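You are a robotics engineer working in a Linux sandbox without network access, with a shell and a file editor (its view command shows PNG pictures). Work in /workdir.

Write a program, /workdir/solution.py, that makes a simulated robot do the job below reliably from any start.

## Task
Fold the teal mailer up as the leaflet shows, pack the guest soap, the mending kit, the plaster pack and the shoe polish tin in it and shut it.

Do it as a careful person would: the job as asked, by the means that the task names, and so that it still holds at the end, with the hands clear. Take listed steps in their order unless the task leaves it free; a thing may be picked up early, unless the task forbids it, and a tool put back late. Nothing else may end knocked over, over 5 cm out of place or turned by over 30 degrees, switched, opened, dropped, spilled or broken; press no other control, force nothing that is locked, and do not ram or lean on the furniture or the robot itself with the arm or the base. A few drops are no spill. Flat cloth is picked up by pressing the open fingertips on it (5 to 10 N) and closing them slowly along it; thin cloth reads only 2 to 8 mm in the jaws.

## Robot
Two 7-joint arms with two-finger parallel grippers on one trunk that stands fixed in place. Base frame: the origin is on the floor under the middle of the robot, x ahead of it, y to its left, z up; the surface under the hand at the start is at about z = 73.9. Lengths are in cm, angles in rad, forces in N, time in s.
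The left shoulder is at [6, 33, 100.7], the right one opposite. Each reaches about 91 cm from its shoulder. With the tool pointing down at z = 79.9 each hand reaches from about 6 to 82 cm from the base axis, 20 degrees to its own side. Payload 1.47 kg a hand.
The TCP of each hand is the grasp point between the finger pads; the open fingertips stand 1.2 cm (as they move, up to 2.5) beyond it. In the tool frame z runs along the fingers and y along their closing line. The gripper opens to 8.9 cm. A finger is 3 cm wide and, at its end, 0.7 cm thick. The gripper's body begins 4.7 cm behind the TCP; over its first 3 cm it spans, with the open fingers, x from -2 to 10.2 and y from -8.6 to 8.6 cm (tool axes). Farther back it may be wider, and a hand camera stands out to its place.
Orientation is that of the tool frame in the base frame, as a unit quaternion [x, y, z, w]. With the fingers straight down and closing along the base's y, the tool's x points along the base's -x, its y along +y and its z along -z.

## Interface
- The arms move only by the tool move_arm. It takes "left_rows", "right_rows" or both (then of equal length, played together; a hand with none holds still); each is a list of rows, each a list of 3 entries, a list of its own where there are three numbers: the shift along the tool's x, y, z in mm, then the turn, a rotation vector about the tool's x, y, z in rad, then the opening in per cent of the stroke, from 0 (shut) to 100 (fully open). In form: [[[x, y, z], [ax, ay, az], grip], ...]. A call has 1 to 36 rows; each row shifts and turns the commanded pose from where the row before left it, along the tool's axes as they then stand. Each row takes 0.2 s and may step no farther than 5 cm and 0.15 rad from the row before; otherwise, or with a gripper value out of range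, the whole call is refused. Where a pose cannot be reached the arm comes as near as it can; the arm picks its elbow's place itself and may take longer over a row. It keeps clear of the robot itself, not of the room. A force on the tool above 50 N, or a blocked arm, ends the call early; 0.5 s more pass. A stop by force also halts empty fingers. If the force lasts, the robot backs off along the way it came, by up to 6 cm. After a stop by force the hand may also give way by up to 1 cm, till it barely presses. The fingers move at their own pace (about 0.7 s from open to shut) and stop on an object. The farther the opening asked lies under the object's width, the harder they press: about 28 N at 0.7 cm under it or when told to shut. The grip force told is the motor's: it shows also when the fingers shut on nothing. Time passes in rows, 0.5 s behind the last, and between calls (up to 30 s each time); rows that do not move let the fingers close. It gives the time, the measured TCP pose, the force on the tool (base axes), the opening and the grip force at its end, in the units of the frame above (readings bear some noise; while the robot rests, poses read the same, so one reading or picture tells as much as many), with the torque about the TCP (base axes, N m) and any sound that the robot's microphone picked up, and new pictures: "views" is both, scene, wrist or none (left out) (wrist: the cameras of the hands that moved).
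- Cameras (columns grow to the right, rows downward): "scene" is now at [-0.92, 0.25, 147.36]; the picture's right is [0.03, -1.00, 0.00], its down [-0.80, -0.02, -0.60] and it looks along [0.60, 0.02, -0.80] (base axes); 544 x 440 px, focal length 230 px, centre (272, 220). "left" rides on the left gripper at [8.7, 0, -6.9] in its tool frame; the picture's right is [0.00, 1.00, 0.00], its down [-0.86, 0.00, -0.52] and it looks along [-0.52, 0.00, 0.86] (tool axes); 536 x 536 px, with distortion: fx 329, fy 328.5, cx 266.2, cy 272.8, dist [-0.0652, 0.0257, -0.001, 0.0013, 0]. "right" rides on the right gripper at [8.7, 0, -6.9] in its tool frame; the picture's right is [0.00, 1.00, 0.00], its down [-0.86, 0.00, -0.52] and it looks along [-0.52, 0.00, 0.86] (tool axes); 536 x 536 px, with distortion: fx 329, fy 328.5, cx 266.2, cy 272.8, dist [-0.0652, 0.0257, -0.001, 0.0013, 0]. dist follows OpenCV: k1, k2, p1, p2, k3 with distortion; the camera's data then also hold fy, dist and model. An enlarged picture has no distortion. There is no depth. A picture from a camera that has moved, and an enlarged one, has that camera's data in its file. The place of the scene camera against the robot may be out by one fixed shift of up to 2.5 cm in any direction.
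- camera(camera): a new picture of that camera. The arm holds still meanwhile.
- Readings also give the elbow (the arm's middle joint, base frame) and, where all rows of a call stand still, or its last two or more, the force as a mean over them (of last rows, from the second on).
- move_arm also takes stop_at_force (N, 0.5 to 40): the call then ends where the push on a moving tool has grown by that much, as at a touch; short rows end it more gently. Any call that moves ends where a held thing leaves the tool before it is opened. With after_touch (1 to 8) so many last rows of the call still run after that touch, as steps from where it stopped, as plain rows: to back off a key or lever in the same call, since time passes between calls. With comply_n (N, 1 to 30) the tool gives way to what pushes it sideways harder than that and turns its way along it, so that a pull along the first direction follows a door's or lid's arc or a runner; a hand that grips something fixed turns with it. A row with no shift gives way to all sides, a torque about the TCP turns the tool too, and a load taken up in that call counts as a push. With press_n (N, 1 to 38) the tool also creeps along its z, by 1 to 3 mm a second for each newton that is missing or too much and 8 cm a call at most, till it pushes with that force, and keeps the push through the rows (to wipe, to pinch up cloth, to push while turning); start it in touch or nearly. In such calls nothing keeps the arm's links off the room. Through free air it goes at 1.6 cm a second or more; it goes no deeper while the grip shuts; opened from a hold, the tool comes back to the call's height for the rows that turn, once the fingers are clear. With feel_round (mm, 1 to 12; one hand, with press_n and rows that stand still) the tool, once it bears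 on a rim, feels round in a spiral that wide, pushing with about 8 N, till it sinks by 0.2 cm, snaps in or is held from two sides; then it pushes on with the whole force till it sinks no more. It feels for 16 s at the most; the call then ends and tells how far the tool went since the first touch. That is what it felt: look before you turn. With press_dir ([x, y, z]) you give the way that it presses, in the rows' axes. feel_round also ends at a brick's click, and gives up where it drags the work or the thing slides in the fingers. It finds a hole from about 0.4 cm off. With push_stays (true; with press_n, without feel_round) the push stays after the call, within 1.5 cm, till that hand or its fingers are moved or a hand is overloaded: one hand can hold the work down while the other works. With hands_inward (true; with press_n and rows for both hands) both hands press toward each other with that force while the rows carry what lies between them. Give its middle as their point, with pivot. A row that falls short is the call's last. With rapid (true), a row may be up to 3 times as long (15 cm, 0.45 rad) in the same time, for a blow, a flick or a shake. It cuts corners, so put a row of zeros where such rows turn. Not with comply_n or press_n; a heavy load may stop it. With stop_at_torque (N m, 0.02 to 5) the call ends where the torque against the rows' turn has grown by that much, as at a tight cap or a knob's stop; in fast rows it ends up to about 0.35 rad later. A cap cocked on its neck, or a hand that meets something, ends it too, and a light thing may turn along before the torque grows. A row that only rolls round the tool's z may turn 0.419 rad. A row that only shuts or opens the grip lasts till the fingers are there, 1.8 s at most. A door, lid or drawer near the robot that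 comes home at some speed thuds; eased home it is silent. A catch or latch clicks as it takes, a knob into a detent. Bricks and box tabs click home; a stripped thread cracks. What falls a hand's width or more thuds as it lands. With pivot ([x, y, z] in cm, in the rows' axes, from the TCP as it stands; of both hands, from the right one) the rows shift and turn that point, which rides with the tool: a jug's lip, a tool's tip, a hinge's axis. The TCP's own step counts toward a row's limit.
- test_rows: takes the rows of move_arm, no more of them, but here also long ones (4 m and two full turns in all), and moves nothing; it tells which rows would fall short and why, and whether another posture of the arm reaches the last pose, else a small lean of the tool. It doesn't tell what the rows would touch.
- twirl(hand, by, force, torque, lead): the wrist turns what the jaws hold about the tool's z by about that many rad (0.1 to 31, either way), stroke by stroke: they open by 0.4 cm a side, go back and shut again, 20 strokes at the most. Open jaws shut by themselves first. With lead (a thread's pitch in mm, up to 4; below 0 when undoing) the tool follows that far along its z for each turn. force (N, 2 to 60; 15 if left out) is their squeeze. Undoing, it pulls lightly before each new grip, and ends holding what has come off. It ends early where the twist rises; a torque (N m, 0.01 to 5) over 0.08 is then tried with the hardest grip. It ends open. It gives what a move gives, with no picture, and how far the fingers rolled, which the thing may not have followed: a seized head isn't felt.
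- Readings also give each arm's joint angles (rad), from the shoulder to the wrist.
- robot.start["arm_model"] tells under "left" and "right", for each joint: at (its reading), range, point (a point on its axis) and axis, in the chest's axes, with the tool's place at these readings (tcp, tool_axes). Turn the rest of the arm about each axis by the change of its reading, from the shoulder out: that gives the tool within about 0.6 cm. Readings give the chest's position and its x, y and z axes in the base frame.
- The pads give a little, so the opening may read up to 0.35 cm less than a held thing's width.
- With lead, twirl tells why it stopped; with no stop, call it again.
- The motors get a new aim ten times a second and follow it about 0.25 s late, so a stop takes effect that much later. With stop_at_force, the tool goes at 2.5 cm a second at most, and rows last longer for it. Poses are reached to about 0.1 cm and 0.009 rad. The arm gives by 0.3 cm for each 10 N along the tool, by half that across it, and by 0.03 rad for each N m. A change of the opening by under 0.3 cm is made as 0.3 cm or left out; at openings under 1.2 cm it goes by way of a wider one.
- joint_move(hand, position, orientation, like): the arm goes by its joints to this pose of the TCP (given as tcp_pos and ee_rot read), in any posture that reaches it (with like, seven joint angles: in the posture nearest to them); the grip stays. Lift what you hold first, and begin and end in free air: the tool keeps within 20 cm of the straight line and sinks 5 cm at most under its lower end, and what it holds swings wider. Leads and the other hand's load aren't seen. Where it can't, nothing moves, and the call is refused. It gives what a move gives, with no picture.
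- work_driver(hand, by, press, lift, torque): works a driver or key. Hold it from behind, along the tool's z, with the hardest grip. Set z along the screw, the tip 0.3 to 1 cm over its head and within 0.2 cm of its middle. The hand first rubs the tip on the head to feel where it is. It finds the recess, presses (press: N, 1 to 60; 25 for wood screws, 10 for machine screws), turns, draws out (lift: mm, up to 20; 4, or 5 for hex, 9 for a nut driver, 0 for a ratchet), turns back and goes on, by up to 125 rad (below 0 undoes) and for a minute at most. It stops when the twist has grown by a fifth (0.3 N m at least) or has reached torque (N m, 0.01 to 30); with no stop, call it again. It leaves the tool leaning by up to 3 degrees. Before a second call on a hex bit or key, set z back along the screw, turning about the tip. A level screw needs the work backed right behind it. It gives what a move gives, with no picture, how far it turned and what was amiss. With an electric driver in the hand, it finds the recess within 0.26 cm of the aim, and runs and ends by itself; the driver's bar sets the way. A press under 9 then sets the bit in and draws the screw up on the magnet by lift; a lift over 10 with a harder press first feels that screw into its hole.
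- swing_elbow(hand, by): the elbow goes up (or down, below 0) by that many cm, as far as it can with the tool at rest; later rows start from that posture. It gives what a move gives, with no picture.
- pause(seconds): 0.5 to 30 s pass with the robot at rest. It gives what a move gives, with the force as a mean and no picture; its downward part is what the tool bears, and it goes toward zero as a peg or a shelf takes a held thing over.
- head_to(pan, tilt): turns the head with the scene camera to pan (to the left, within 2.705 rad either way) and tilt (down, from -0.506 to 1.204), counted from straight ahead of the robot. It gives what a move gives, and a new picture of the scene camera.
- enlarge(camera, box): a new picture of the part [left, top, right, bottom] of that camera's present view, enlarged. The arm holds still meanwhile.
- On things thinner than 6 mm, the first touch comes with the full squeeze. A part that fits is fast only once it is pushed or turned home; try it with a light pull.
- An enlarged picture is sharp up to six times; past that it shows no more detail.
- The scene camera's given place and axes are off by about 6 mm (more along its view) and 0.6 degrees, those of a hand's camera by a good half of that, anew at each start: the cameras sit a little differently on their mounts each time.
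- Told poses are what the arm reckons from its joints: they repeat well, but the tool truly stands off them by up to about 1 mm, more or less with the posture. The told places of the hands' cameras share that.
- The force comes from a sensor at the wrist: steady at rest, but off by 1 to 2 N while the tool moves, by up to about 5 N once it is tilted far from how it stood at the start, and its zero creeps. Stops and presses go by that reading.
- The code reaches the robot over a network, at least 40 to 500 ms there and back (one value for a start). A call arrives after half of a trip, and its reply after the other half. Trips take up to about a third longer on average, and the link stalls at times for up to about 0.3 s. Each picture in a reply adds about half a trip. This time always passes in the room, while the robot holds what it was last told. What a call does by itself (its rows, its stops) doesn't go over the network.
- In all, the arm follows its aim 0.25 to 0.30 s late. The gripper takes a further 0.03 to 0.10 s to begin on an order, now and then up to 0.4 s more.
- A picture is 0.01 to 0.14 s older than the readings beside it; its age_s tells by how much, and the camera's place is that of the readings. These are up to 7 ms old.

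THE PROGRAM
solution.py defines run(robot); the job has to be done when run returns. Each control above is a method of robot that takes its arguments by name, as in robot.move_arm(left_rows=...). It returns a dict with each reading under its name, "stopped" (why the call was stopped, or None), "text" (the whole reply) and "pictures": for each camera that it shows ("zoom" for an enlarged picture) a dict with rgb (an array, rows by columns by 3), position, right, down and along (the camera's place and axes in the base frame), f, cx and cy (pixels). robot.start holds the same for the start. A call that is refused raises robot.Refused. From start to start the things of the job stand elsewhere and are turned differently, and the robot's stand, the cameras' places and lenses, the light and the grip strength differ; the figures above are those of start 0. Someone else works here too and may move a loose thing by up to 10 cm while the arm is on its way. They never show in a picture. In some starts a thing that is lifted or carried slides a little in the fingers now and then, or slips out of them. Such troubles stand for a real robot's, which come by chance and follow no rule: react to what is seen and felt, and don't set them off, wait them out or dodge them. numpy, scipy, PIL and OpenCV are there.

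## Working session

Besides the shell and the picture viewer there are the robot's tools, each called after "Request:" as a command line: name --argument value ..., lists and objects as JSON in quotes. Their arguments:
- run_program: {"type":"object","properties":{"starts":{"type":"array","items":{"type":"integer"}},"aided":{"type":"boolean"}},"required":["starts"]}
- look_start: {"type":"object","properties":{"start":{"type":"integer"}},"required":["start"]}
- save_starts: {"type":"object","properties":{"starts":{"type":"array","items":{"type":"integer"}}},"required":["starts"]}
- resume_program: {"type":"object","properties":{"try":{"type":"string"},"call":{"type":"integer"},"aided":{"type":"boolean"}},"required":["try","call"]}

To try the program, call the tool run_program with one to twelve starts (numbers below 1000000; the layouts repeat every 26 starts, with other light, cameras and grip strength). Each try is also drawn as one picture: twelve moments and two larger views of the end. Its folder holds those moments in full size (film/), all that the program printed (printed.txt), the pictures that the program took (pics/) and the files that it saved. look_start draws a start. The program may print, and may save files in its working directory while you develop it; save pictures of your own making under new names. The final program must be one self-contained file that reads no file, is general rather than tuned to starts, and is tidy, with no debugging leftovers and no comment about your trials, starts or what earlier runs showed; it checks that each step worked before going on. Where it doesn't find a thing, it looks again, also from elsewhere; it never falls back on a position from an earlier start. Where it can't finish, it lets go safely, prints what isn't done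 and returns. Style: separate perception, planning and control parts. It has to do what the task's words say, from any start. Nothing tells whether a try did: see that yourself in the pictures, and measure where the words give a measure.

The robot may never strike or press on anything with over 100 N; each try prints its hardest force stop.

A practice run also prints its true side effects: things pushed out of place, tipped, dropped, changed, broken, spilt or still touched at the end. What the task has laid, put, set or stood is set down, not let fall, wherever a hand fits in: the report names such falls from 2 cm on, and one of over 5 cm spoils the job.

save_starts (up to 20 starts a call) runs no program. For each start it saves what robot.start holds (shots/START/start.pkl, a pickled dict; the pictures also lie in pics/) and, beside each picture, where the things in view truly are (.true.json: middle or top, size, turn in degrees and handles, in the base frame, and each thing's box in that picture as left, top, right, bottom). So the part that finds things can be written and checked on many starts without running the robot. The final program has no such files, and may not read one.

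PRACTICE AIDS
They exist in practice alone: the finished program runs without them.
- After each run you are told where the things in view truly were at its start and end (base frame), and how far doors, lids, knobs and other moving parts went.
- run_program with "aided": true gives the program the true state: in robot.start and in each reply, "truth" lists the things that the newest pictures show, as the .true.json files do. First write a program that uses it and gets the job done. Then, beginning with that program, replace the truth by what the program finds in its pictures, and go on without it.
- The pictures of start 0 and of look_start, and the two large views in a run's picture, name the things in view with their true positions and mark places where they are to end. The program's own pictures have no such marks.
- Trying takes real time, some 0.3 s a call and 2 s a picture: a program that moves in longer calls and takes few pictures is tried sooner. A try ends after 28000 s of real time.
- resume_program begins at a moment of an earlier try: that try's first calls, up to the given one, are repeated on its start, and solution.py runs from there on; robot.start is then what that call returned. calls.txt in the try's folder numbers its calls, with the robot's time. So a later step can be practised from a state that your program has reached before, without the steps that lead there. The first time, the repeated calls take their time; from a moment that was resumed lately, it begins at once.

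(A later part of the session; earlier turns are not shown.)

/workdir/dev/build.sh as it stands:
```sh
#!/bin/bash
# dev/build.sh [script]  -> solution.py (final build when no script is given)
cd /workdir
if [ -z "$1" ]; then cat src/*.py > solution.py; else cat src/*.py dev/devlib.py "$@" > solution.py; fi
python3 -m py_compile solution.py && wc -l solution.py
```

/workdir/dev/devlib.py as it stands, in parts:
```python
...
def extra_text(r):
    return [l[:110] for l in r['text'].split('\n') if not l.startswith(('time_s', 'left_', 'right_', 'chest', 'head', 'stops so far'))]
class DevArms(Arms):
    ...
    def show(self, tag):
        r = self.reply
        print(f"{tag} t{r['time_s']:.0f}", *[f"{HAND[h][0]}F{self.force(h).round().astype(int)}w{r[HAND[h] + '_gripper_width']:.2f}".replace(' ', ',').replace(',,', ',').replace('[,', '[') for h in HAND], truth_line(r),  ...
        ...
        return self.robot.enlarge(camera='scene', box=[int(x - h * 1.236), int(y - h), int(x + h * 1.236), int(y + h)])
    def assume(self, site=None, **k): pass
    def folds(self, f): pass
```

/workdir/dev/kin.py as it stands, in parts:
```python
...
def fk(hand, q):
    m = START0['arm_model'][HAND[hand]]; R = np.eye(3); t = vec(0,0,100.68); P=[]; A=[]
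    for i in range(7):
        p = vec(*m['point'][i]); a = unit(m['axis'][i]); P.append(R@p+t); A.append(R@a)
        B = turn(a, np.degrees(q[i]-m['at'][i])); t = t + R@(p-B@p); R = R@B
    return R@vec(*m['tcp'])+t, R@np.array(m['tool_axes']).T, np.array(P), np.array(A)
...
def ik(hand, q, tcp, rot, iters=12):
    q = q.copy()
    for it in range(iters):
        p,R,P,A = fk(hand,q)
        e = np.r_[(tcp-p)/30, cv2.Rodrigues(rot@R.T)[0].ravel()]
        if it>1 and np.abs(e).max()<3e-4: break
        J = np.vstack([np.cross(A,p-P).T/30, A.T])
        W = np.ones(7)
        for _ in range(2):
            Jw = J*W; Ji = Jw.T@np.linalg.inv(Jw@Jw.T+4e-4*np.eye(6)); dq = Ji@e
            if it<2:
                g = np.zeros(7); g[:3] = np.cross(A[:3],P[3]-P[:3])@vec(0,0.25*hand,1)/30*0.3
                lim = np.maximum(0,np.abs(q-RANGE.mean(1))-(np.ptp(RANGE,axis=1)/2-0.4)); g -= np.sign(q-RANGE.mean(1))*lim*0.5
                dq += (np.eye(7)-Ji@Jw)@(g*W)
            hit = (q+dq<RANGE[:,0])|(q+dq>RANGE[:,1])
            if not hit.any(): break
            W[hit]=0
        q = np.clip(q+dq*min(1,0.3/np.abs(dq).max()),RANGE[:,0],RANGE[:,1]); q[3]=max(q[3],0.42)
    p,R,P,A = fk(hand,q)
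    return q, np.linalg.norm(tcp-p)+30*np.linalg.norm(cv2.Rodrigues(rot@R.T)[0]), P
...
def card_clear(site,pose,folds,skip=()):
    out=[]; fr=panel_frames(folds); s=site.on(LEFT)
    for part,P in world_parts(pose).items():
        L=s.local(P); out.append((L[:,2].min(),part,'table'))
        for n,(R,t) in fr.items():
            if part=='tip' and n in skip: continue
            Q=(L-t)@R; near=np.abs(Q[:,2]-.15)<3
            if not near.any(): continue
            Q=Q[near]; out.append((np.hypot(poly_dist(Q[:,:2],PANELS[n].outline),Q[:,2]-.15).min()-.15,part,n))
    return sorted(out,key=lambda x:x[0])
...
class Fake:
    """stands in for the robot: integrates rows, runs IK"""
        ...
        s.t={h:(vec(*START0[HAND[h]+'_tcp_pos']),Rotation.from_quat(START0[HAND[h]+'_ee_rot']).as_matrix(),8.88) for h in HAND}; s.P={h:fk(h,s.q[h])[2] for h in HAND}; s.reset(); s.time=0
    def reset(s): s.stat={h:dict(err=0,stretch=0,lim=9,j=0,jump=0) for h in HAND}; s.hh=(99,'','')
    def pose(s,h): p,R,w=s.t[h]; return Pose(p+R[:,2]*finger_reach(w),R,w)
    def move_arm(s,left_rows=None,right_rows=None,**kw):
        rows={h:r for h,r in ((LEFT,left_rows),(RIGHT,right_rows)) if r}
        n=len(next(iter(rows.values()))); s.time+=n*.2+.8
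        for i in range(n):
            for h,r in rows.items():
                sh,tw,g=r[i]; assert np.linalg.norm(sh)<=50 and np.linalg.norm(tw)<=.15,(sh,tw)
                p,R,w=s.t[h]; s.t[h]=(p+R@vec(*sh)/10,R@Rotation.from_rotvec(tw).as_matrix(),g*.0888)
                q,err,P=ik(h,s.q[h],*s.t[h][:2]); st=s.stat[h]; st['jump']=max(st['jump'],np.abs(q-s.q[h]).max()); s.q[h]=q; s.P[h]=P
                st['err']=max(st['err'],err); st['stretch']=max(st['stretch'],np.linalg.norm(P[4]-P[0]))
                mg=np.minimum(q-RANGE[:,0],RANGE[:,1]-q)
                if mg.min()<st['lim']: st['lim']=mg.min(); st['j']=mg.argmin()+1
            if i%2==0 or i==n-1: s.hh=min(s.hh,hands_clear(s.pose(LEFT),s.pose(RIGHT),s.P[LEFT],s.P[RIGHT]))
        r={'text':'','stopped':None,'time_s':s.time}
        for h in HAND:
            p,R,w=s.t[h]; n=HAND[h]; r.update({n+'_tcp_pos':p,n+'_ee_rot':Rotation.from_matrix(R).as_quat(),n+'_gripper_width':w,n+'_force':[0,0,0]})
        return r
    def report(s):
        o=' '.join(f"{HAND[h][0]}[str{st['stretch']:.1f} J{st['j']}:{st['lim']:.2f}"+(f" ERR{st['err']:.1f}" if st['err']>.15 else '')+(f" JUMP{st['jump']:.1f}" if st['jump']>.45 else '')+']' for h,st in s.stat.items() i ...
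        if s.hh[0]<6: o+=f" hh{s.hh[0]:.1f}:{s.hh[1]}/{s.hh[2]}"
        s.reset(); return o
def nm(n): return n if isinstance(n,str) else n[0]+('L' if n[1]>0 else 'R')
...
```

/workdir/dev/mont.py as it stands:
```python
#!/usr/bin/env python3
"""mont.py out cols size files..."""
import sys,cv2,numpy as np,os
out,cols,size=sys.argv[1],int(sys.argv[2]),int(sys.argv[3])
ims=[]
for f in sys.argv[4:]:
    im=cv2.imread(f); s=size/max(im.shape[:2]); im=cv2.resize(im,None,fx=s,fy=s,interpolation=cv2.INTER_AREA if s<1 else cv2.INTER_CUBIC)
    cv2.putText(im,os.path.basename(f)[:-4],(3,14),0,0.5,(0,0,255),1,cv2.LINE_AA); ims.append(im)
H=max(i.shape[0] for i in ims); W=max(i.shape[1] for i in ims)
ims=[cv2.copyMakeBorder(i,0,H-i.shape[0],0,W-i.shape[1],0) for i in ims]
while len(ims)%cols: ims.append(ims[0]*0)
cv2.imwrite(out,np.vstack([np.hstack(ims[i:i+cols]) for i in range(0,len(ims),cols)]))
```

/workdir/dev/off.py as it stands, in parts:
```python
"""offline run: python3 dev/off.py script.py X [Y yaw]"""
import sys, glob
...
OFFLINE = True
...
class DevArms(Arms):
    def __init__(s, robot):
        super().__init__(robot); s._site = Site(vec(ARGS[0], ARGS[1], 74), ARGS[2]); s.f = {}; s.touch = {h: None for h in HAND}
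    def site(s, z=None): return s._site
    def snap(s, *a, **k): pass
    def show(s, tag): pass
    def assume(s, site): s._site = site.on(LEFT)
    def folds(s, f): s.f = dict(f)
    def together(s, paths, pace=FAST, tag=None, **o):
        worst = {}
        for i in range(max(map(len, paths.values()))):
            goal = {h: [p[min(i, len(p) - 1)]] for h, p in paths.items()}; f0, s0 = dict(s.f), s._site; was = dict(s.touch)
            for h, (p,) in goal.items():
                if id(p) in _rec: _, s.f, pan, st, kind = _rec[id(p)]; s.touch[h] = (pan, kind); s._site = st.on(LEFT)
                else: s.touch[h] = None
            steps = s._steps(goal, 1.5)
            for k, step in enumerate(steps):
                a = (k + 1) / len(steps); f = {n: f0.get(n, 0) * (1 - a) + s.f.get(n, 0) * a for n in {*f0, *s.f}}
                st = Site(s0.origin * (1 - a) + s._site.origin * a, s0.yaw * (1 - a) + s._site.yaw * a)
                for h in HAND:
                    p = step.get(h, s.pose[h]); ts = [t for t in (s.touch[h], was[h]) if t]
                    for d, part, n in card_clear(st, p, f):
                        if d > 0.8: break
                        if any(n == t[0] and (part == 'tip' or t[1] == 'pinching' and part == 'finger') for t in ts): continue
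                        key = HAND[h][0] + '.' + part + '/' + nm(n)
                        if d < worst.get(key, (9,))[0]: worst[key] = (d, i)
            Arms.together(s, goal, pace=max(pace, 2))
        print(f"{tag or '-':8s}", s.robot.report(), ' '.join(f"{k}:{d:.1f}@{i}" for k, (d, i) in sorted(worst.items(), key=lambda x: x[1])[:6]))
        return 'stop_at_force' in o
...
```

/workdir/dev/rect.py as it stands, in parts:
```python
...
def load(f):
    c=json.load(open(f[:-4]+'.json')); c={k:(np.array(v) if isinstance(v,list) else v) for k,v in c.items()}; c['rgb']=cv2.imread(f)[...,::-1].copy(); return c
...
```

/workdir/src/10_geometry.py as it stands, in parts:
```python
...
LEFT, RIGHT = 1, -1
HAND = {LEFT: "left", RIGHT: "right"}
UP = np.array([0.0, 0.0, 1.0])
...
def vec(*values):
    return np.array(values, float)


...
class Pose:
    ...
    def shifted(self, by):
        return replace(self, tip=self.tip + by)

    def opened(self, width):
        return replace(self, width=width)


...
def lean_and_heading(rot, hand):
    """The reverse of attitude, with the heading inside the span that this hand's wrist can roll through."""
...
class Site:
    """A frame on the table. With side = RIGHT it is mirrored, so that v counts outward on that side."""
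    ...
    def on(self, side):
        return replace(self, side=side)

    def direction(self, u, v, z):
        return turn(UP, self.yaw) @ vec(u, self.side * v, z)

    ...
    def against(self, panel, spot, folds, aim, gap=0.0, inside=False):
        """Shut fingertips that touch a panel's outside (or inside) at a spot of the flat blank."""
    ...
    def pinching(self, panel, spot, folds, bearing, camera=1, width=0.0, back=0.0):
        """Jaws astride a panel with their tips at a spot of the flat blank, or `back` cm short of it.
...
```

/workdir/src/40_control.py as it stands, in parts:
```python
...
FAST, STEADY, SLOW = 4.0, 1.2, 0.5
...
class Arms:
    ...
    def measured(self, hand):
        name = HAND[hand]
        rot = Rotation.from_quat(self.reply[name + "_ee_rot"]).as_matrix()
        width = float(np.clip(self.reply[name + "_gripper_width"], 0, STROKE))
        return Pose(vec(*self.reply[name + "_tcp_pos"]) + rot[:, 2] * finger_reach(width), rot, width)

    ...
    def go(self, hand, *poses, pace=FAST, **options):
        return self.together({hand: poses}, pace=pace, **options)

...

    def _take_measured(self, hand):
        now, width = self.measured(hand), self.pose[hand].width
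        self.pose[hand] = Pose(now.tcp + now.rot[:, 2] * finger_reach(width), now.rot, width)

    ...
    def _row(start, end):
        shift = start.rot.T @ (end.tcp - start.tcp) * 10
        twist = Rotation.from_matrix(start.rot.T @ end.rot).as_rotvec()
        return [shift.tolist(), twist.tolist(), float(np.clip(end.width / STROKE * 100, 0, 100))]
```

```bash
cd /workdir && sed -i "s/'chest', 'head', 'stops so far'/'chest', 'head', 'stops so far', 'left joints', 'right joints'/" dev/devlib.py && cat > /tmp/k2.py <<'E'
for f in ('src/10_geometry.py','src/40_control.py','dev/kin.py'): exec(open('/workdir/'+f).read())
s,log=pickle.load(open('/workdir/runs/015_start0/klog.pkl','rb'))
np.set_printoptions(precision=1)
F=Fake()
for k,r in log:
    F.move_arm(**k)
    rot=Rotation.from_quat(r['left_ee_rot']).as_matrix()
    print(lean_and_heading(rot,LEFT).round().astype(int), vec(*r['left_joint angles']), vec(*r['left_elbow']).round().astype(int),'R',vec(*r['right_joint angles'])[4:], vec(*r['right_elbow']).round().astype(int)[1:], '| fake',F.q[LEFT][4:],F.P[LEFT][3].round().astype(int)[1:], 'OOR' if 'out of reach' in r['text'] else '')
E
python3 /tmp/k2.py | sed 's/  */ /g'
```

```text
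[ 0 0 -90] [ 1.6 -0. -1.2 1.9 -0. 1.2 -1.2] [ 11 32 130] R [-0. 1.2 -1.2] [-31 130] | fake [-0. 1.2 -1.2] [ 32 130] 
[0 0 0] [ 1.6 0.4 -1.2 2.1 0.4 0.9 0.1] [ 11 21 127] R [0.1 0.9 0.4] [-28 129] | fake [0.2 0.9 0.2] [ 25 129] 
[-20 0 0] [ 2.1 0.3 -1.7 2.5 0.4 0.4 0.2] [ 6 22 129] R [-0.4 0.4 0.8] [-31 130] | fake [-0.5 0.4 0.8] [ 33 130] 
[-40 0 0] [ 2.2 0.4 -1.6 2.7 0.5 -0.1 0.3] [ 3 20 128] R [-1.6 0.3 1.9] [-32 130] | fake [-1.6 0.3 1.9] [ 34 130] 
[-60 0 0] [ 1.9 0.6 -1.1 2.8 0.6 -0.7 0.5] [ 4 13 123] R [-2.2 0.6 2.6] [-31 130] | fake [-2.2 0.7 2.6] [ 33 130] 
[-40 20 0] [ 1.5 0. -1.2 2.8 -0.3 -0.5 0.6] [ 11 31 130] R [-2.2 0.2 2.2] [-45 127] | fake [-2.7 0. 3. ] [ 37 129] 
[-40 40 0] [ 0.8 0.5 -0.9 2.7 -0.9 -1.1 1.2] [ 20 24 126] R [-2.6 0.2 2.2] [-56 116] | fake [-2.9 0.1 2.6] [ 54 119] 
[-20 40 0] [ 0.7 0.5 -0.9 2.3 -1.6 -1.1 1.8] [ 21 25 125] R [-2.3 -0.5 2.3] [-44 124] | fake [-2.6 -0.4 2.6] [ 46 123] 
[ 0 40 0] [ 0.6 0.8 -0.8 1.8 -1.9 -1.4 2.3] [ 27 23 120] R [-2.6 -0.9 2.8] [-39 121] | fake [-2.7 -0.9 2.8] [ 39 121] 
[ 0 70 0] [ 0.1 0.9 -0.4 1.8 -1.7 -1.6 2. ] [ 32 32 115] R [-2.4 -1. 2.4] [-48 112] | fake [-2.3 -1. 2.3] [ 47 113] 
[ 0 88 0] [-0.1 1.1 -0.1 1.7 -1.7 -1.6 1.9] [ 34 37 110] R [-2.4 -1.1 2.2] [-50 104] | fake [-2.2 -1.2 2.1] [ 48 106] 
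[ 0 88 -50] [-0.4 1.1 0.3 1.7 -1.9 -1.4 1.1] [ 33 43 109] R [-2.6 -1. 1.5] [-52 101] | fake [-2.1 -1.3 1.2] [ 46 107] 
[ 0 88 -90] [-0.5 1.1 0.4 1.7 -2. -1.4 0.4] [ 32 44 108] R [-2.7 -1. 0.9] [-53 100] | fake [-2.1 -1.3 0.5] [ 46 107] 
[ 0 88 -115] [-0.5 1.2 0.4 1.7 -2. -1.3 0. ] [ 32 45 108] R [-2.7 -1. 0.5] [-53 100] | fake [-2.1 -1.3 0. ] [ 46 107] 
[ 0 88 -140] [-0.6 1.2 0.5 1.7 -2.1 -1.3 -0.4] [ 32 46 107] R [-2.7 -1. 0. ] [-53 100] | fake [-2.1 -1.3 -0.4] [ 46 107] 
[ 0 60 -90] [-0.3 0.8 0.2 1.8 -2.1 -1.1 0.7] [ 29 40 118] R [-2.5 -0.9 1. ] [-47 116] | fake [-2.2 -1. 0.8] [ 42 118] 
[ 0 35 -90] [-0. 0.6 0. 1.7 -2.4 -1. 1.1] [ 26 33 123] R [-2.7 -0.9 1.4] [-38 122] | fake [-2.7 -0.9 1.3] [ 37 122] 
[-15 35 -90] [-0.2 0.3 0.2 2.1 -2.2 -0.7 0.8] [ 21 35 126] R [-2.6 -0.6 1.1] [-40 125] | fake [-2.5 -0.6 1.1] [ 39 126] 
[-30 35 -90] [-0.4 0.2 0.3 2.5 -1.4 -0.6 -0.1] [ 17 36 128] R [-2.4 -0.1 0.7] [-47 124] | fake [-2.2 -0.1 0.5] [ 48 124] 
[-45 35 -90] [-0.2 0.3 0.3 2.8 -0.6 -0.9 -0.9] [ 18 34 128] R [-2.7 0.3 0.7] [-56 118] | fake [-2.7 0.3 0.7] [ 56 117] 
[-45 10 -90] [ 0.2 0.1 0.4 2.8 0.7 -0.6 -1.7] [ 12 29 130] R [-2.1 0.4 0.6] [-43 128] | fake [-2.2 0.3 0.8] [ 37 130] 
[-45 0 -90] [ 0.4 0.2 0.4 2.5 1.3 -0.6 -2.2] [ 14 27 129] R [-1.8 0.5 0.5] [-38 129] | fake [-1.8 0.4 0.5] [ 35 130] 
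[-20 0 -90] [ 2.1 0.7 -1.6 2.4 0.9 0.6 -1.7] [ 2 14 124] R [-1. 0.7 -0.4] [-41 128] | fake [-0.6 0.5 -0.6] [ 35 130] 
[ 0 0 -90] [ 1.7 0.6 -1.4 2.1 0.7 1.1 -1.7] [ 9 14 124] R [-0.7 1.1 -0.7] [-43 124] | fake [-0.4 0.9 -0.9] [ 37 128] 
[0 0 0] [ 1.7 0.9 -1.6 2.1 1. 1.3 -0.3] [ 8 9 118] R [-0.4 0.9 0.7] [-37 128] | fake [-0.2 0.9 0.6] [ 34 129] 
[20 20 0] [ 1.2 0.8 -1.3 1.8 1. 1.7 -0.4] [ 19 15 120] R [-0.2 1.2 0.5] [-44 122] | fake [0.1 1.2 0.3] [ 39 125] 
[35 20 0] [ 0.9 0.9 -1.1 1.5 1. 2. -0.3] [ 25 17 117] R [-0.2 1.5 0.5] [-42 117] | fake [0. 1.5 0.3] [ 38 120] 
[0 0 0] [ 1.7 0.9 -1.6 2.1 1. 1.3 -0.3] [ 8 9 119] R [-0.4 0.9 0.7] [-36 128] | fake [-0.2 0.9 0.6] [ 33 129] 
[ 0 0 90] [ 1.7 1.1 -1.7 2. 1.1 1.5 1.2] [ 8 6 113] R [-0.2 0.9 2.1] [-34 129] | fake [-0.2 0.9 2.1] [ 33 129] 
[-30 0 90] [ 2.1 1.2 -1.7 2.5 1.5 0.9 1.1] [ -4 7 111] R [-0.4 0.2 2.4] [-27 130] | fake [-0.5 0.2 2.5] [ 28 130] 
[-30 25 90] [ 2. 1. -1.7 2.6 1.9 1. 0.7] [ 0 10 118] R [1.6 0.2 0.5] [-30 130] | fake [1.6 0.2 0.5] [ 30 130] 
[ 0 25 90] [ 1.6 0.8 -1.6 2.2 1.3 1.4 1. ] [ 11 12 121] R [0.5 0.8 1.4] [-33 129] | fake [0.5 0.8 1.4] [ 33 129] 
[0 0 0] [ 1.7 0.8 -1.5 2.1 0.9 1.2 -0.2] [ 8 11 121] R [-0.2 0.9 0.6] [-34 129] | fake [-0.2 0.9 0.6] [ 34 129] 
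[0 0 0] [ 2.3 0.9 -1.7 2.6 1. 1.1 -0.2] [ -4 13 120] R [0.3 0.7 0.3] [-27 130] | fake [0.3 0.7 0.3] [ 27 130] 
[-20 10 0] [ 2.6 0.9 -1.8 2.8 1.5 0.7 -0.4] [-12 17 119] R [ 1. 0.2 -0.1] [-28 129] | fake [ 1.1 0.2 -0.2] [ 28 129] 
[-40 20 0] [ 2.8 1.1 -1.5 3. 2.4 0.6 -0.8] [-17 19 113] R [ 2.6 0.4 -1.2] [-20 122] | fake [ 2.7 0.3 -1.4] [ 22 124] 
[-40 45 0] [ 2.5 0.5 -2. 3.1 2.6 1. -1.7] [ -1 22 128] R [ 2.7 1.2 -1.5] [-17 123] | fake [ 2.5 0.9 -1.9] [ 27 130] 
[ 0 45 0] [ 2.2 0.2 -2. 2.7 1.3 1. -0.9] [ 8 28 130] R [ 1.5 1.4 -1. ] [-16 125] | fake [ 1.3 0.9 -0.9] [ 31 130] 
[0 0 0] [ 2.3 0.7 -1.7 2.6 0.9 1. -0.1] [ -3 15 123] R [ 1.2 1.3 -0.3] [ -9 114] | fake [0.4 0.7 0.3] [ 26 130] 
```

```bash
cd /workdir && python3 - <<'E'
s=open('dev/kin.py').read()
s=s.replace("vec(0,0.25*hand,1)/30*0.3","vec(0,0.25*hand,1)/30*NULLGAIN").replace("def fk(","import os\nNULLGAIN=float(os.environ.get('NG',0.3))\ndef fk(")
s=s.replace("0.3/np.abs(dq).max())","0.3/(np.abs(dq).max()+1e-9))")
s=s.replace("dict(err=0,stretch=0,lim=9,j=0,jump=0)","dict(err=0,stretch=0,lim=9,j=0,jump=0,j6=9)").replace("st['err']=max(st['err'],err);","st['err']=max(st['err'],err); st['j6']=min(st['j6'],q[5]);")
s=s.replace('''f"{HAND[h][0]}[str{st['stretch']:.1f} J{st['j']}:{st['lim']:.2f}"+''','''f"{HAND[h][0]}["+(f"str{st['stretch']:.1f}" if st['stretch']>58 else '')+(f" J{st['j']}:{st['lim']:.2f}" if st['lim']<.35 else '')+(f" SING{st['j6']:.2f}" if st['j6']<.35 else '')+''')
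s=s.replace("s.reset(); return o","s.reset(); return o.replace('l[]','').replace('r[]','').strip()")
s=s.replace("    def report(s):","""    def joint_move(s,hand,position,orientation,like):
        h=LEFT if hand=='left' else RIGHT; s.t[h]=(vec(*position),Rotation.from_quat(orientation).as_matrix(),s.t[h][2]); s.q[h]=vec(*like)
        s.q[h]=ik(h,s.q[h],*s.t[h][:2],40)[0]
        return s.move_arm(**{hand+'_rows':[[[0,0,0],[0,0,0],s.t[h][2]/.0888]]})
    def report(s):""")
open('dev/kin.py','w').write(s)
s=open('dev/off.py').read()
s=s.replace("if d > 0.8: break","if d > 0.6: break\n                        if n == 'table' and s.notable and h == RIGHT: continue").replace("s.f = {};","s.f = {}; s.notable = False;")
s=s.replace("t[1] == 'pinching' and part == 'finger')","t[1] == 'pinching' and part in ('finger', 'link'))")
open('dev/off.py','w').write(s)
E
cat > ex/e1.py <<'E'
def park(site, h): return site.on(h).pose((-4, 26, 22), (0, 5, -60))
def front_wall(A, site):
    L, R = site.on(LEFT), site.on(RIGHT); A.notable = True
    hold = L.against('floor', (3.2, 0.5), {}, (8, 30, 0), gap=-0.9, inside=True)
    def push(a, **k): return R.against('front', (-10.5, 2.6), {'front': a}, (np.interp(a, (60, 110, 160), (-42, -25, -5)), np.interp(a, (110, 160), (-5, 0)), 0), **k)
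    under = push(-12)
    A.together({LEFT: [hold.shifted(UP * 6)] * 3 + [hold.shifted(UP * 1.5)], RIGHT: [R.pose((-14, 8, 12), (0, -5, 0)), under.shifted(R.direction(-4, 0, 6)), under.shifted(R.direction(-3, 0, 0))]})
    A.go(LEFT, hold, pace=SLOW, tag='hold')
    A.go(RIGHT, under, *[push(a) for a in range(0, 131, 10)], pace=STEADY, tag='f130')
    A.go(RIGHT, push(145), pace=STEADY, tag='f145')
    A.go(LEFT, hold.shifted(L.direction(1, 1, 2)), hold.shifted(L.direction(1, 12, 12)), tag='off')
    for a in (155, 165, 175): A.go(RIGHT, push(a), pace=SLOW, tag=f'f{a}')
    A.go(RIGHT, *[push(a) for a in range(160, 69, -15)], pace=STEADY, tag='rel')
    A.folds({'front': 86}); A.notable = False
    A.go(RIGHT, R.pose((-11, 6, 12), (-5, -5, 0)), park(site, RIGHT))
def back_wall(A, site, work):
    def grip(s, f, **k): return s.on(LEFT).pinching('front', (-9.0, 5.5), f, 150, 1, **k)
    def wing(s, f, **k): return s.on(RIGHT).pinching(('wing', RIGHT), (17, 10.6), f, 68, -1, **k)
    f = {'front': 85}
    A.go(LEFT, grip(site, f, width=4, back=8), grip(site, f, width=4), grip(site, f), tag='pinchF')
    air = Site(vec(42, 0, site.origin[2] + 8), 0)
    def state(a):
        k = np.clip(a / 90, 0, 1)
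        return (Site(air.origin + k * (work.origin - air.origin), 0),
                {'front': np.interp(a, (90, 150), (85, 76)), 'floor': np.interp(a, (0, 60), (5, 0)), 'back': a, 'lid': min(0, 97 - a)})
    s, f = state(0)
    A.together({LEFT: [grip(site, f).shifted(UP * 4), grip(s, f)], RIGHT: [s.on(RIGHT).pose((15, 26, 8), (10, 40, 0)), wing(s, f, width=7, back=8).shifted(-UP)]}, tag='lift')
    A.go(RIGHT, wing(s, f, width=7).shifted(-UP), tag='atwing')
    A.snap(air.origin + vec(5, 0, 0), 26)
    A.go(RIGHT, wing(s, f, width=3), wing(s, f), wing(s, f), tag='pinchW')
    for angles in (range(10, 91, 10), (100, 110), (120,), (130,), (140,), (150,), (160,), (170,), (150, 130, 110, 88)):
        A.together({LEFT: [grip(*state(a)) for a in angles], RIGHT: [wing(*state(a)) for a in angles]}, pace=2, tag=f'b{angles[-1]}')
        if angles[-1] == 150: A.snap(work.origin + vec(0, 0, 6), 22)
    A.go(RIGHT, wing(*state(88), width=5), wing(*state(88), width=5, back=7), tag='Roff')
    A.go(LEFT, grip(*state(88), width=3), grip(*state(88), width=3, back=7), tag='Loff')
    A.together({h: [park(work, h)] for h in HAND}, tag='end')
def run(robot):
    A = DevArms(robot); site = A.site()
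    A.together({h: [park(site, h)] for h in HAND})
    if not OFFLINE:
        p = site.pose((3.5, 0, -0.1), (0, 0, 0), 6)
        A.go(LEFT, p.shifted(UP * 5), p.shifted(UP)); A.go(LEFT, p, p.shifted(site.direction(-4.5, 0, 0)), pace=SLOW)
        A.go(LEFT, A.pose[LEFT].shifted(UP * 4), tag='dragged'); site = A.site()
    front_wall(A, site)
    site = A.site()
    back_wall(A, site, Site(vec(52, 0, site.origin[2]), 0))
    A.snap(site.origin + vec(0, 0, 6), 22)
E
for x in 39 54; do echo X=$x; python3 dev/off.py ex/e1.py $x | cut -c1-150; done; NG=0 python3 dev/off.py ex/e1.py 46 | cut -c1-60 | grep '\['
```

```text
X=39
-         
-         l.tip/floor:0.6@3
hold      l.tip/table:-0.6@0 l.finger/floor:0.2@0 l.finger/table:0.5@0 l.tip/back:0.5@0
f130     hh2.6:conn/body l.tip/table:-0.6@0 r.finger/front:-0.1@0 l.finger/floor:0.2@0 l.finger/table:0.5@0 l.tip/back:0.5@0
f145     hh1.5:body/body l.tip/table:-0.6@0 l.finger/floor:0.2@0 l.finger/table:0.5@0 l.tip/back:0.5@0
off      hh2.0:body/body l.tip/back:0.2@0 l.tip/table:0.4@0
f155      
f165      
f175      r.tip/floor:0.3@0
rel       
-         
pinchF   l[ J4:0.26 SING0.29] l.link/front earL:0.4@2 l.finger/front earL:0.5@2
lift     l[ J4:0.33 SING0.14] r[str62.6] r.link/table:-6.1@1 r.body/table:-3.6@1 r.tip/table:-3.4@1 r.finger/table:-3.4@1 r.flange/table:-2.1@1 r.conn
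atwing   r[str60.8] r.link/table:-6.3@0 r.body/table:-3.9@0 r.tip/table:-3.7@0 r.finger/table:-3.7@0 r.flange/table:-2.3@0 r.conn/table:-0.6@0
pinchW   r[str59.1] r.link/table:-4.0@0 r.body/table:-2.9@1 r.flange/table:-1.3@1 r.tip/table:-0.7@0 r.finger/table:-0.7@0 r.conn/table:0.4@1
b90      l[ SING0.27] r[str59.0] r.body/table:-2.0@0 r.link/table:-1.8@0 r.flange/table:0.0@0 l.link/front earL:0.4@0 l.finger/front earL:0.5@0
b110      l.link/front earL:0.4@0 l.finger/front earL:0.5@0
b120      l.link/front earL:0.4@0 l.finger/front earL:0.5@0
b130      l.link/front earL:0.4@0 l.finger/front earL:0.5@0
b140      l.link/front earL:0.4@0 l.finger/front earL:0.5@0
b150      l.link/front earL:0.4@0 l.finger/front earL:0.5@0
b160     r[ J7:0.33] l.link/front earL:0.4@0 l.finger/front earL:0.5@0
b170     r[ J7:0.31] l.link/front earL:0.4@0 l.finger/front earL:0.5@0
b88      r[ J7:0.34] l.link/front earL:0.4@1 l.finger/front earL:0.5@1
Roff      l.link/front earL:0.4@0 l.finger/front earL:0.5@0
Loff      
end       
X=54
-         
-         l.tip/floor:0.6@3
hold      l.tip/table:-0.6@0 l.finger/floor:0.2@0 l.finger/table:0.5@0 l.tip/back:0.5@0
f130     hh2.6:conn/body l.tip/table:-0.6@0 r.finger/front:-0.1@0 l.finger/floor:0.2@0 l.finger/table:0.5@0 l.tip/back:0.5@0
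f145     hh1.5:body/body l.tip/table:-0.6@0 l.finger/floor:0.2@0 l.finger/table:0.5@0 l.tip/back:0.5@0
off      hh2.0:body/body l.tip/back:0.2@0 l.tip/table:0.4@0
f155      
f165      
f175      r.tip/floor:0.3@0
rel       
-         
pinchF   l[ SING0.35] l.link/front earL:0.4@2 l.finger/front earL:0.5@2
lift     l[ SING0.33] r[str62.5] r.link/table:-6.1@1 r.body/table:-3.6@1 r.tip/table:-3.4@1 r.finger/table:-3.4@1 r.flange/table:-2.1@1 r.conn/table:-
atwing   r[str60.6] r.link/table:-6.3@0 r.body/table:-3.9@0 r.tip/table:-3.7@0 r.finger/table:-3.7@0 r.flange/table:-2.3@0 r.conn/table:-0.6@0
pinchW   r[str59.0] r.link/table:-4.0@0 r.body/table:-2.9@1 r.flange/table:-1.3@1 r.tip/table:-0.7@0 r.finger/table:-0.7@0 r.conn/table:0.4@1
b90      r[str59.0] r.body/table:-2.0@0 r.link/table:-1.8@0 r.flange/table:0.0@0 l.link/front earL:0.4@0 l.finger/front earL:0.5@0
b110     l[ SING0.29] l.link/front earL:0.4@0 l.finger/front earL:0.5@0
b120     l[ SING0.26] l.link/front earL:0.4@0 l.finger/front earL:0.5@0
b130     l[ SING0.23] l.link/front earL:0.4@0 l.finger/front earL:0.5@0
b140     l[ SING0.20] l.link/front earL:0.4@0 l.finger/front earL:0.5@0
b150     l[ SING0.17] l.link/front earL:0.4@0 l.finger/front earL:0.5@0
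b160     l[ SING0.17] r[ J7:0.34] l.link/front earL:0.4@0 l.finger/front earL:0.5@0
b170     l[ SING0.16] r[ J7:0.31] l.link/front earL:0.4@0 l.finger/front earL:0.5@0
b88      l[ SING0.16] r[ J7:0.34] l.link/front earL:0.4@1 l.finger/front earL:0.5@1
Roff      l.link/front earL:0.4@0 l.finger/front earL:0.5@0
Loff     l[ SING0.34] 
end       
pinchF   l[ JUMP0.5] l.link/front earL:0.4@2 l.finger/front 
lift     l[ J4:0.35 SING0.18] r[str62.6] r.link/table:-6.1@1
atwing   r[str60.8] r.link/table:-6.3@0 r.body/table:-3.9@0 
pinchW   r[str59.2] r.link/table:-4.0@0 r.body/table:-2.9@1 
b90      l[ SING0.22] r[str59.1] r.body/table:-2.0@0 r.link/
b150     r[ J7:0.33] l.link/front earL:0.4@0 l.finger/front 
b160     r[ J7:0.31] l.link/front earL:0.4@0 l.finger/front 
b170     r[ J7:0.28] l.link/front earL:0.4@0 l.finger/front 
b88      r[ J7:0.31] l.link/front earL:0.4@1 l.finger/front 
```

```bash
cd /workdir && sed -i "s/out.append((L\[:,2\].min(),part,'table'))/out.append((P[:,2].min()-74,part,'table'))/" dev/kin.py && sed -i "s/f, 150, 1,/f, 168, 1,/; s/(8, 30, 0), gap=-0.9/(8, 33, 0), gap=-0.9/; s/(60, 110, 160), (-42, -25, -5)/(60, 110, 145, 165), (-42, -27, -20, -8)/" ex/e1.py && python3 dev/off.py ex/e1.py 46 | cut -c1-100 | grep -E '\[|hh|r\.' ; dev/build.sh ex/e1.py
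```

```text
f130     hh3.4:conn/body l.tip/table:-0.6@0 r.finger/front:-0.1@0 l.finger/floor:0.1@0 l.finger/tabl
f145     hh2.6:body/body l.tip/table:-0.6@0 l.finger/floor:0.1@0 l.finger/table:0.4@0 l.tip/back:0.5
off      hh3.1:body/body l.tip/back:0.2@0 l.tip/table:0.4@0
f175      r.tip/floor:0.3@0
pinchF   l[ SING0.32] 
lift     l[ SING0.32] r[str62.5] 
atwing   r[str60.7] 
pinchW   r[str59.1] 
b90      r[str59.0] 
b110     l[ SING0.31] 
b120     l[ SING0.26] 
b130     l[ SING0.22] 
b140     l[ SING0.18] 
b150     l[ SING0.14] 
b160     l[ SING0.14] r[ J7:0.33] 
b170     l[ SING0.14] r[ J7:0.31] 
b88      l[ SING0.14] r[ J7:0.34] 
355 solution.py
```

Request:
run_program --starts '[0]' --aided true

```text
start 0: the program ran to its end; ended at 73 s after 33 calls; force stops 0; side effects: none; picture: runs/016_start0/film.png
truly, at the start (base frame, cm): teal mailer middle [50.1, 3.7, 74.0], turned -86.0 degrees; guest soap middle [52.0, 36.0, 74.8], turned 112.0 degrees; teal mailer inside top [50.5, 3.7, 74.2], turned -86.0 degrees; mending kit middle [61.9, 24.0, 74.7], turned 136.0 degrees; plaster pack middle [44.0, -29.6, 74.7], turned -74.0 degrees; shoe polish tin middle [64.4, -31.6, 74.7], turned -98.0 degrees; teal mailer left inner wall middle [48.8, 23.0, 74.0], turned to 0.0 degrees (shut 90.0, open 0.0); teal mailer left wall top middle [49.0, 19.7, 74.0], turned to 0.0 degrees (shut 90.0, open 0.0); teal mailer left outer wall middle [49.2, 16.3, 74.0], turned to -0.0 degrees (shut 90.0, open 0.0); teal mailer left front ear middle [41.0, 14.7, 74.0], turned to -0.0 degrees (shut 90.0, open 0.0); teal mailer left back ear middle [57.6, 15.9, 74.0], turned to 0.0 degrees (shut 90.0, open 0.0); teal mailer left lid wing middle [66.1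, 15.5, 74.0], turned to 0.0 degrees (shut 90.0, open 0.0); teal mailer front wall middle [41.7, 3.1, 74.0], turned to 0.0 degrees (shut 90.0, open 0.0); teal mailer right front ear middle [42.7, -8.5, 74.0], turned to -0.0 degrees (shut 90.0, open 0.0); teal mailer back wall middle [58.6, 4.3, 74.0], turned to -0.0 degrees (shut 90.0, open 0.0); teal mailer right wall top middle [51.3, -12.3, 74.0], turned to 0.0 degrees (shut 90.0, open 0.0)
truly, at the end (base frame, cm): teal mailer middle [51.8, 0.2, 74.0], turned -90.0 degrees; guest soap middle [52.0, 36.0, 74.8], turned 112.0 degrees; teal mailer inside top [52.2, 0.2, 74.2], turned -90.0 degrees; mending kit middle [61.9, 24.0, 74.7], turned 136.0 degrees; plaster pack middle [44.0, -29.6, 74.7], turned -74.0 degrees; shoe polish tin middle [64.4, -31.6, 74.7], turned -98.0 degrees; teal mailer left inner wall middle [51.8, 19.5, 74.0], turned to 0.0 degrees (shut 90.0, open 0.0); teal mailer right inner wall middle [51.8, -19.2, 74.0], turned to 0.0 degrees (shut 90.0, open 0.0); teal mailer left front ear middle [45.8, 11.8, 76.9], turned to 0.0 degrees (shut 90.0, open 0.0); teal mailer right front ear middle [45.8, -11.4, 76.9], turned to 0.0 degrees (shut 90.0, open 0.0); teal mailer left wall top middle [51.8, 16.2, 74.0], turned to 0.0 degrees (shut 90.0, open 0.0); teal mailer right wall top middle [51.8, -15.9, 74.0], turned to 0.0 degrees (shut 90.0, open 0.0); teal mailer left outer wall middle [51.8, 12.8, 74.0], turned to 0.1 degrees (shut 90.0, open 0.0); teal mailer right outer wall middle [51.8, -12.5, 74.0], turned to 0.1 degrees (shut 90.0, open 0.0); teal mailer left back ear middle [60.1, 11.8, 74.0], turned to 0.1 degrees (shut 90.0, open 0.0); teal mailer right back ear middle [60.1, -11.5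, 74.0], turned to 0.1 degrees (shut 90.0, open 0.0)
truly, parts that move: teal mailer left inner wall turns from 90 (shut) to 0 (open) degrees: 0 at the start, 0 to 0 on the way, 0 at the end; teal mailer left wall top turns from 90 (shut) to 0 (open) degrees: 0 at the start, 0 to 0 on the way, 0 at the end; teal mailer left outer wall turns from 90 (shut) to 0 (open) degrees: -0 at the start, -0 to 0.9 on the way, 0.1 at the end; teal mailer left front ear turns from 90 (shut) to 0 (open) degrees: -0 at the start, -5.5 to -0 on the way, 0 at the end; teal mailer left back ear turns from 90 (shut) to 0 (open) degrees: 0 at the start, 0 to 0.1 on the way, 0.1 at the end; teal mailer left lid wing turns from 90 (shut) to 0 (open) degrees: 0 at the start, 0 to 0 on the way, 0 at the end; teal mailer front wall turns from 90 (shut) to 0 (open) degrees: 0 at the start, 0 to 140 on the way, 78 at the end; teal mailer right front ear turns from 90 (shut) to 0 (open) degrees: -0 at the start, -5.5 to -0 on the way, 0 at the end
dragged t11 lF[0,0,0]w6.00 rF[0,0,0]w0.00 M[46.5,3.3,74.0]y5t0 
hold t17 lF[-3,2,11]w0.00 rF[0,0,1]w0.00 M[46.6,3.2,74.0]y4t0 
f130 t21 lF[2,0,9]w0.00 rF[-4,0,1]w0.00 M[47.0,3.1,74.4]y6t4 B=4 F=124
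f145 t22 lF[4,0,7]w0.00 rF[-7,-1,3]w0.00 M[47.1,3.1,74.1]y6t1 F=138 lFE=-6 rFE=-6
off t25 lF[0,0,0]w0.00 rF[-1,1,3]w0.00 M[47.9,3.2,74.0]y7t0 F=134
f155 t26 lF[0,0,0]w0.00 rF[-3,-1,10]w0.00 M[48.2,3.2,74.0]y7t0 F=140 lFE=-5 rFE=-5
f165 t28 lF[0,1,0]w0.00 rF[0,1,0]w0.00 M[55.4,4.4,74.0]y14t0 F=79
f175 t29 lF[0,0,0]w0.00 rF[0,0,0]w0.00 M[55.4,4.4,74.0]y14t0 F=78
rel t32 lF[0,1,0]w0.00 rF[0,0,0]w0.00 M[55.4,4.4,74.0]y14t0 F=78
pinchF t42 lF[0,0,0]w0.28 rF[0,0,0]w0.00 M[55.4,4.5,74.0]y14t0 F=85
lift t47 lF[0,0,0]w0.28 rF[0,-1,0]w6.96 M[41.9,0.2,80.7]y0t15 F=65
atwing t49 lF[0,0,0]w0.28 rF[0,-1,1]w6.96 M[41.9,0.2,80.6]y0t15 F=65
pinchW t52 lF[0,0,0]w0.28 rF[0,-1,0]w0.00 M[41.9,0.2,80.6]y0t15 F=65
b90 t57 lF[0,1,0]w0.28 rF[0,-1,1]w0.00 M[52.0,0.1,74.0]y0t0 F=84
b110 t58 lF[0,1,0]w0.28 rF[0,0,1]w0.00 M[52.0,0.2,74.0]y0t0 F=82
b120 t59 lF[0,0,0]w0.28 rF[0,-1,1]w0.00 M[52.0,0.2,74.1]y0t0 F=80
b130 t60 lF[0,1,0]w0.28 rF[0,-1,2]w0.00 M[52.0,0.2,74.1]y0t0 F=79
b140 t61 lF[0,1,2]w0.28 rF[0,-1,1]w0.00 M[51.9,0.2,74.0]y0t0 F=78
b150 t62 lF[0,0,0]w0.28 rF[0,-1,1]w0.00 M[52.0,0.2,74.0]y0t0 F=76
b160 t63 lF[0,0,0]w0.28 rF[0,-1,1]w0.00 M[52.0,0.2,74.0]y0t0 F=76
b170 t64 lF[0,0,0]w0.28 rF[0,-1,1]w0.00 M[52.0,0.2,74.0]y0t0 F=76
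b88 t67 lF[0,0,0]w0.28 rF[0,-1,1]w0.00 M[51.8,0.2,74.2]y0t1 F=84
Roff t68 lF[0,0,0]w0.28 rF[0,0,1]w5.00 M[51.8,0.2,74.2]y0t1 F=84
Loff t70 lF[0,1,0]w3.00 rF[0,0,1]w5.00 M[51.8,0.2,74.0]y0t0 F=78
end t73 lF[0,0,0]w0.00 rF[0,0,0]w0.00 M[51.8,0.2,74.0]y0t0
```

```bash
cd /workdir && python3 dev/mont.py /tmp/m.png 3 500 runs/016_start0/pics/*_zoom.png; cat runs/016_start0/calls.txt | head -20 | cut -c1-100
```

```text
1 3.9 s move_arm
2 7.0 s move_arm
3 10.0 s move_arm
4 11.0 s move_arm
5 15.7 s move_arm
6 17.1 s move_arm
7 21.3 s move_arm
8 22.5 s move_arm
9 25.1 s move_arm
10 26.5 s move_arm
11 27.7 s move_arm
12 28.9 s move_arm
13 32.5 s move_arm
14 36.1 s move_arm
15 41.9 s move_arm
16 47.4 s move_arm
17 49.4 s move_arm
18 49.6 s enlarge
19 52.4 s move_arm
20 56.7 s move_arm
```

View /tmp/m.png

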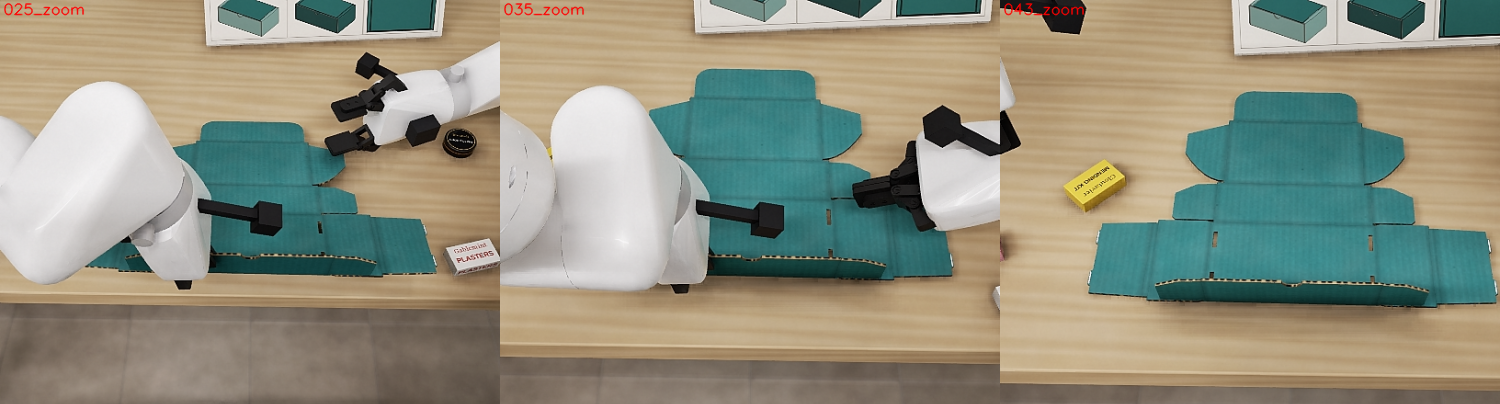

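```bash
cd /workdir && python3 - <<'E'
s=open('src/40_control.py').read()
s=s.replace('''    def _take_measured(''','''    def press(self, hand, newtons):
        """Bears straight down with this force until the hand is moved again."""
        pose = self.pose[hand]
        rows = {HAND[hand] + "_rows": [self._row(pose, pose)] * 8}
        self.reply = self.robot.move_arm(**rows, press_n=newtons, press_dir=(-pose.rot[2]).tolist(), push_stays=True)
        self._take_measured(hand)

    def _take_measured(''')
open('src/40_control.py','w').write(s)
s=open('dev/off.py').read()
s=s.replace("    def show(s, tag): pass","    def show(s, tag): pass\n    def press(s, *a): pass\n    def err(s): pass")
open('dev/off.py','w').write(s)
s=open('dev/devlib.py').read()
s=s.replace("    def assume(","""    def err(self):
        print('err', *[f"{(self.measured(h).tcp - self.pose[h].tcp).round(2).tolist()}{np.degrees(Rotation.from_matrix(self.measured(h).rot @ self.pose[h].rot.T).as_rotvec()).round(1).tolist()}" for h in HAND])
    def assume(""")
open('dev/devlib.py','w').write(s)
s=open('ex/e1.py').read()
s=s.replace("L.against('floor', (3.2, 0.5), {}, (8, 33, 0), gap=-0.9, inside=True)","L.against('floor', (3.2, -2.6), {}, (25, 0, 0), gap=0.2, inside=True).opened(6)")
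s=s.replace("A.go(LEFT, hold, pace=SLOW, tag='hold')","A.go(LEFT, hold, pace=SLOW); A.err(); A.press(LEFT, 32); A.show('hold')")
s=s.replace("""    A.go(LEFT, hold.shifted(L.direction(1, 1, 2)), hold.shifted(L.direction(1, 12, 12)), tag='off')
""","")
s=s.replace("""    A.folds({'front': 86})""","""    A.go(LEFT, hold.shifted(L.direction(0, 0, 3)), L.pose((0, 12, 14), (5, 0, -40)), tag='off'); A.err()
    A.folds({'front': 86})""")
s=s.replace("(60, 110, 145, 165), (-42, -27, -20, -8)","(60, 110, 145, 165), (-42, -27, -22, -20)").replace("np.interp(a, (110, 160), (-5, 0))","-5")
s=s.replace("(-9.0, 5.5), f, 168,","(-8.6, 3.2), f, 182,")
s=s.replace("{'front': np.interp(a, (90, 150), (85, 76)), 'floor': np.interp(a, (0, 60), (5, 0))","{'front': np.interp(a, (0, 90), (52, 72)), 'floor': np.interp(a, (0, 60), (3, 0))").replace("f = {'front': 85}","f = {'front': 80}")
s=s.replace("site.origin[2] + 8), 0)","site.origin[2] + 12), 0)").replace("width=7","width=8.8")
s=s.replace("(150,), (160,), (170,), (150,","(150,), (160,), (150,")
open('ex/e1.py','w').write(s)
E
for x in 39 54; do python3 dev/off.py ex/e1.py $x | cut -c1-100 | grep -E '\[|hh|r\.' ; done; dev/build.sh ex/e1.py
```

```text
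f130     hh1.0:conn/cam r.finger/front:-0.1@0 l.tip/floor:0.2@0 l.tip/table:0.5@0
f145     hh0.2:conn/cam l.tip/floor:0.2@0 l.tip/table:0.5@0
f155     hh0.2:body/cam l.tip/floor:0.2@0 l.tip/table:0.5@0
f165     hh0.1:body/cam l.tip/floor:0.2@0 l.tip/table:0.5@0
f175     hh0.1:conn/cam l.tip/floor:0.2@0 r.tip/floor:0.3@0 l.tip/table:0.5@0
rel      hh0.0:body/cam l.tip/floor:0.2@0 l.tip/table:0.5@0
off      hh5.9:body/cam 
lift     r[str61.9] 
atwing   r[str60.1] 
pinchW   r[str58.7] 
b90      r[str58.8] 
b160     r[ J7:0.33] 
-        l[str64.9 ERR10.0 JUMP0.5] 
-        l[str64.9] l.tip/floor:0.2@0 l.tip/table:0.5@0
f130     hh1.0:conn/cam r.finger/front:-0.1@0 l.tip/floor:0.2@0 l.tip/table:0.5@0
f145     hh0.2:conn/cam l.tip/floor:0.2@0 l.tip/table:0.5@0
f155     hh0.2:body/cam l.tip/floor:0.2@0 l.tip/table:0.5@0
f165     hh0.1:body/cam l.tip/floor:0.2@0 l.tip/table:0.5@0
f175     hh0.1:conn/cam l.tip/floor:0.2@0 r.tip/floor:0.3@0 l.tip/table:0.5@0
rel      hh0.0:body/cam l.tip/floor:0.2@0 l.tip/table:0.5@0
off      l[str64.9 ERR3.9 JUMP0.5] hh5.9:body/cam 
lift     r[str61.8] 
atwing   r[str59.9] 
pinchW   r[str58.6] 
b90      r[str58.7] 
b160     r[ J7:0.34] 
364 solution.py
```

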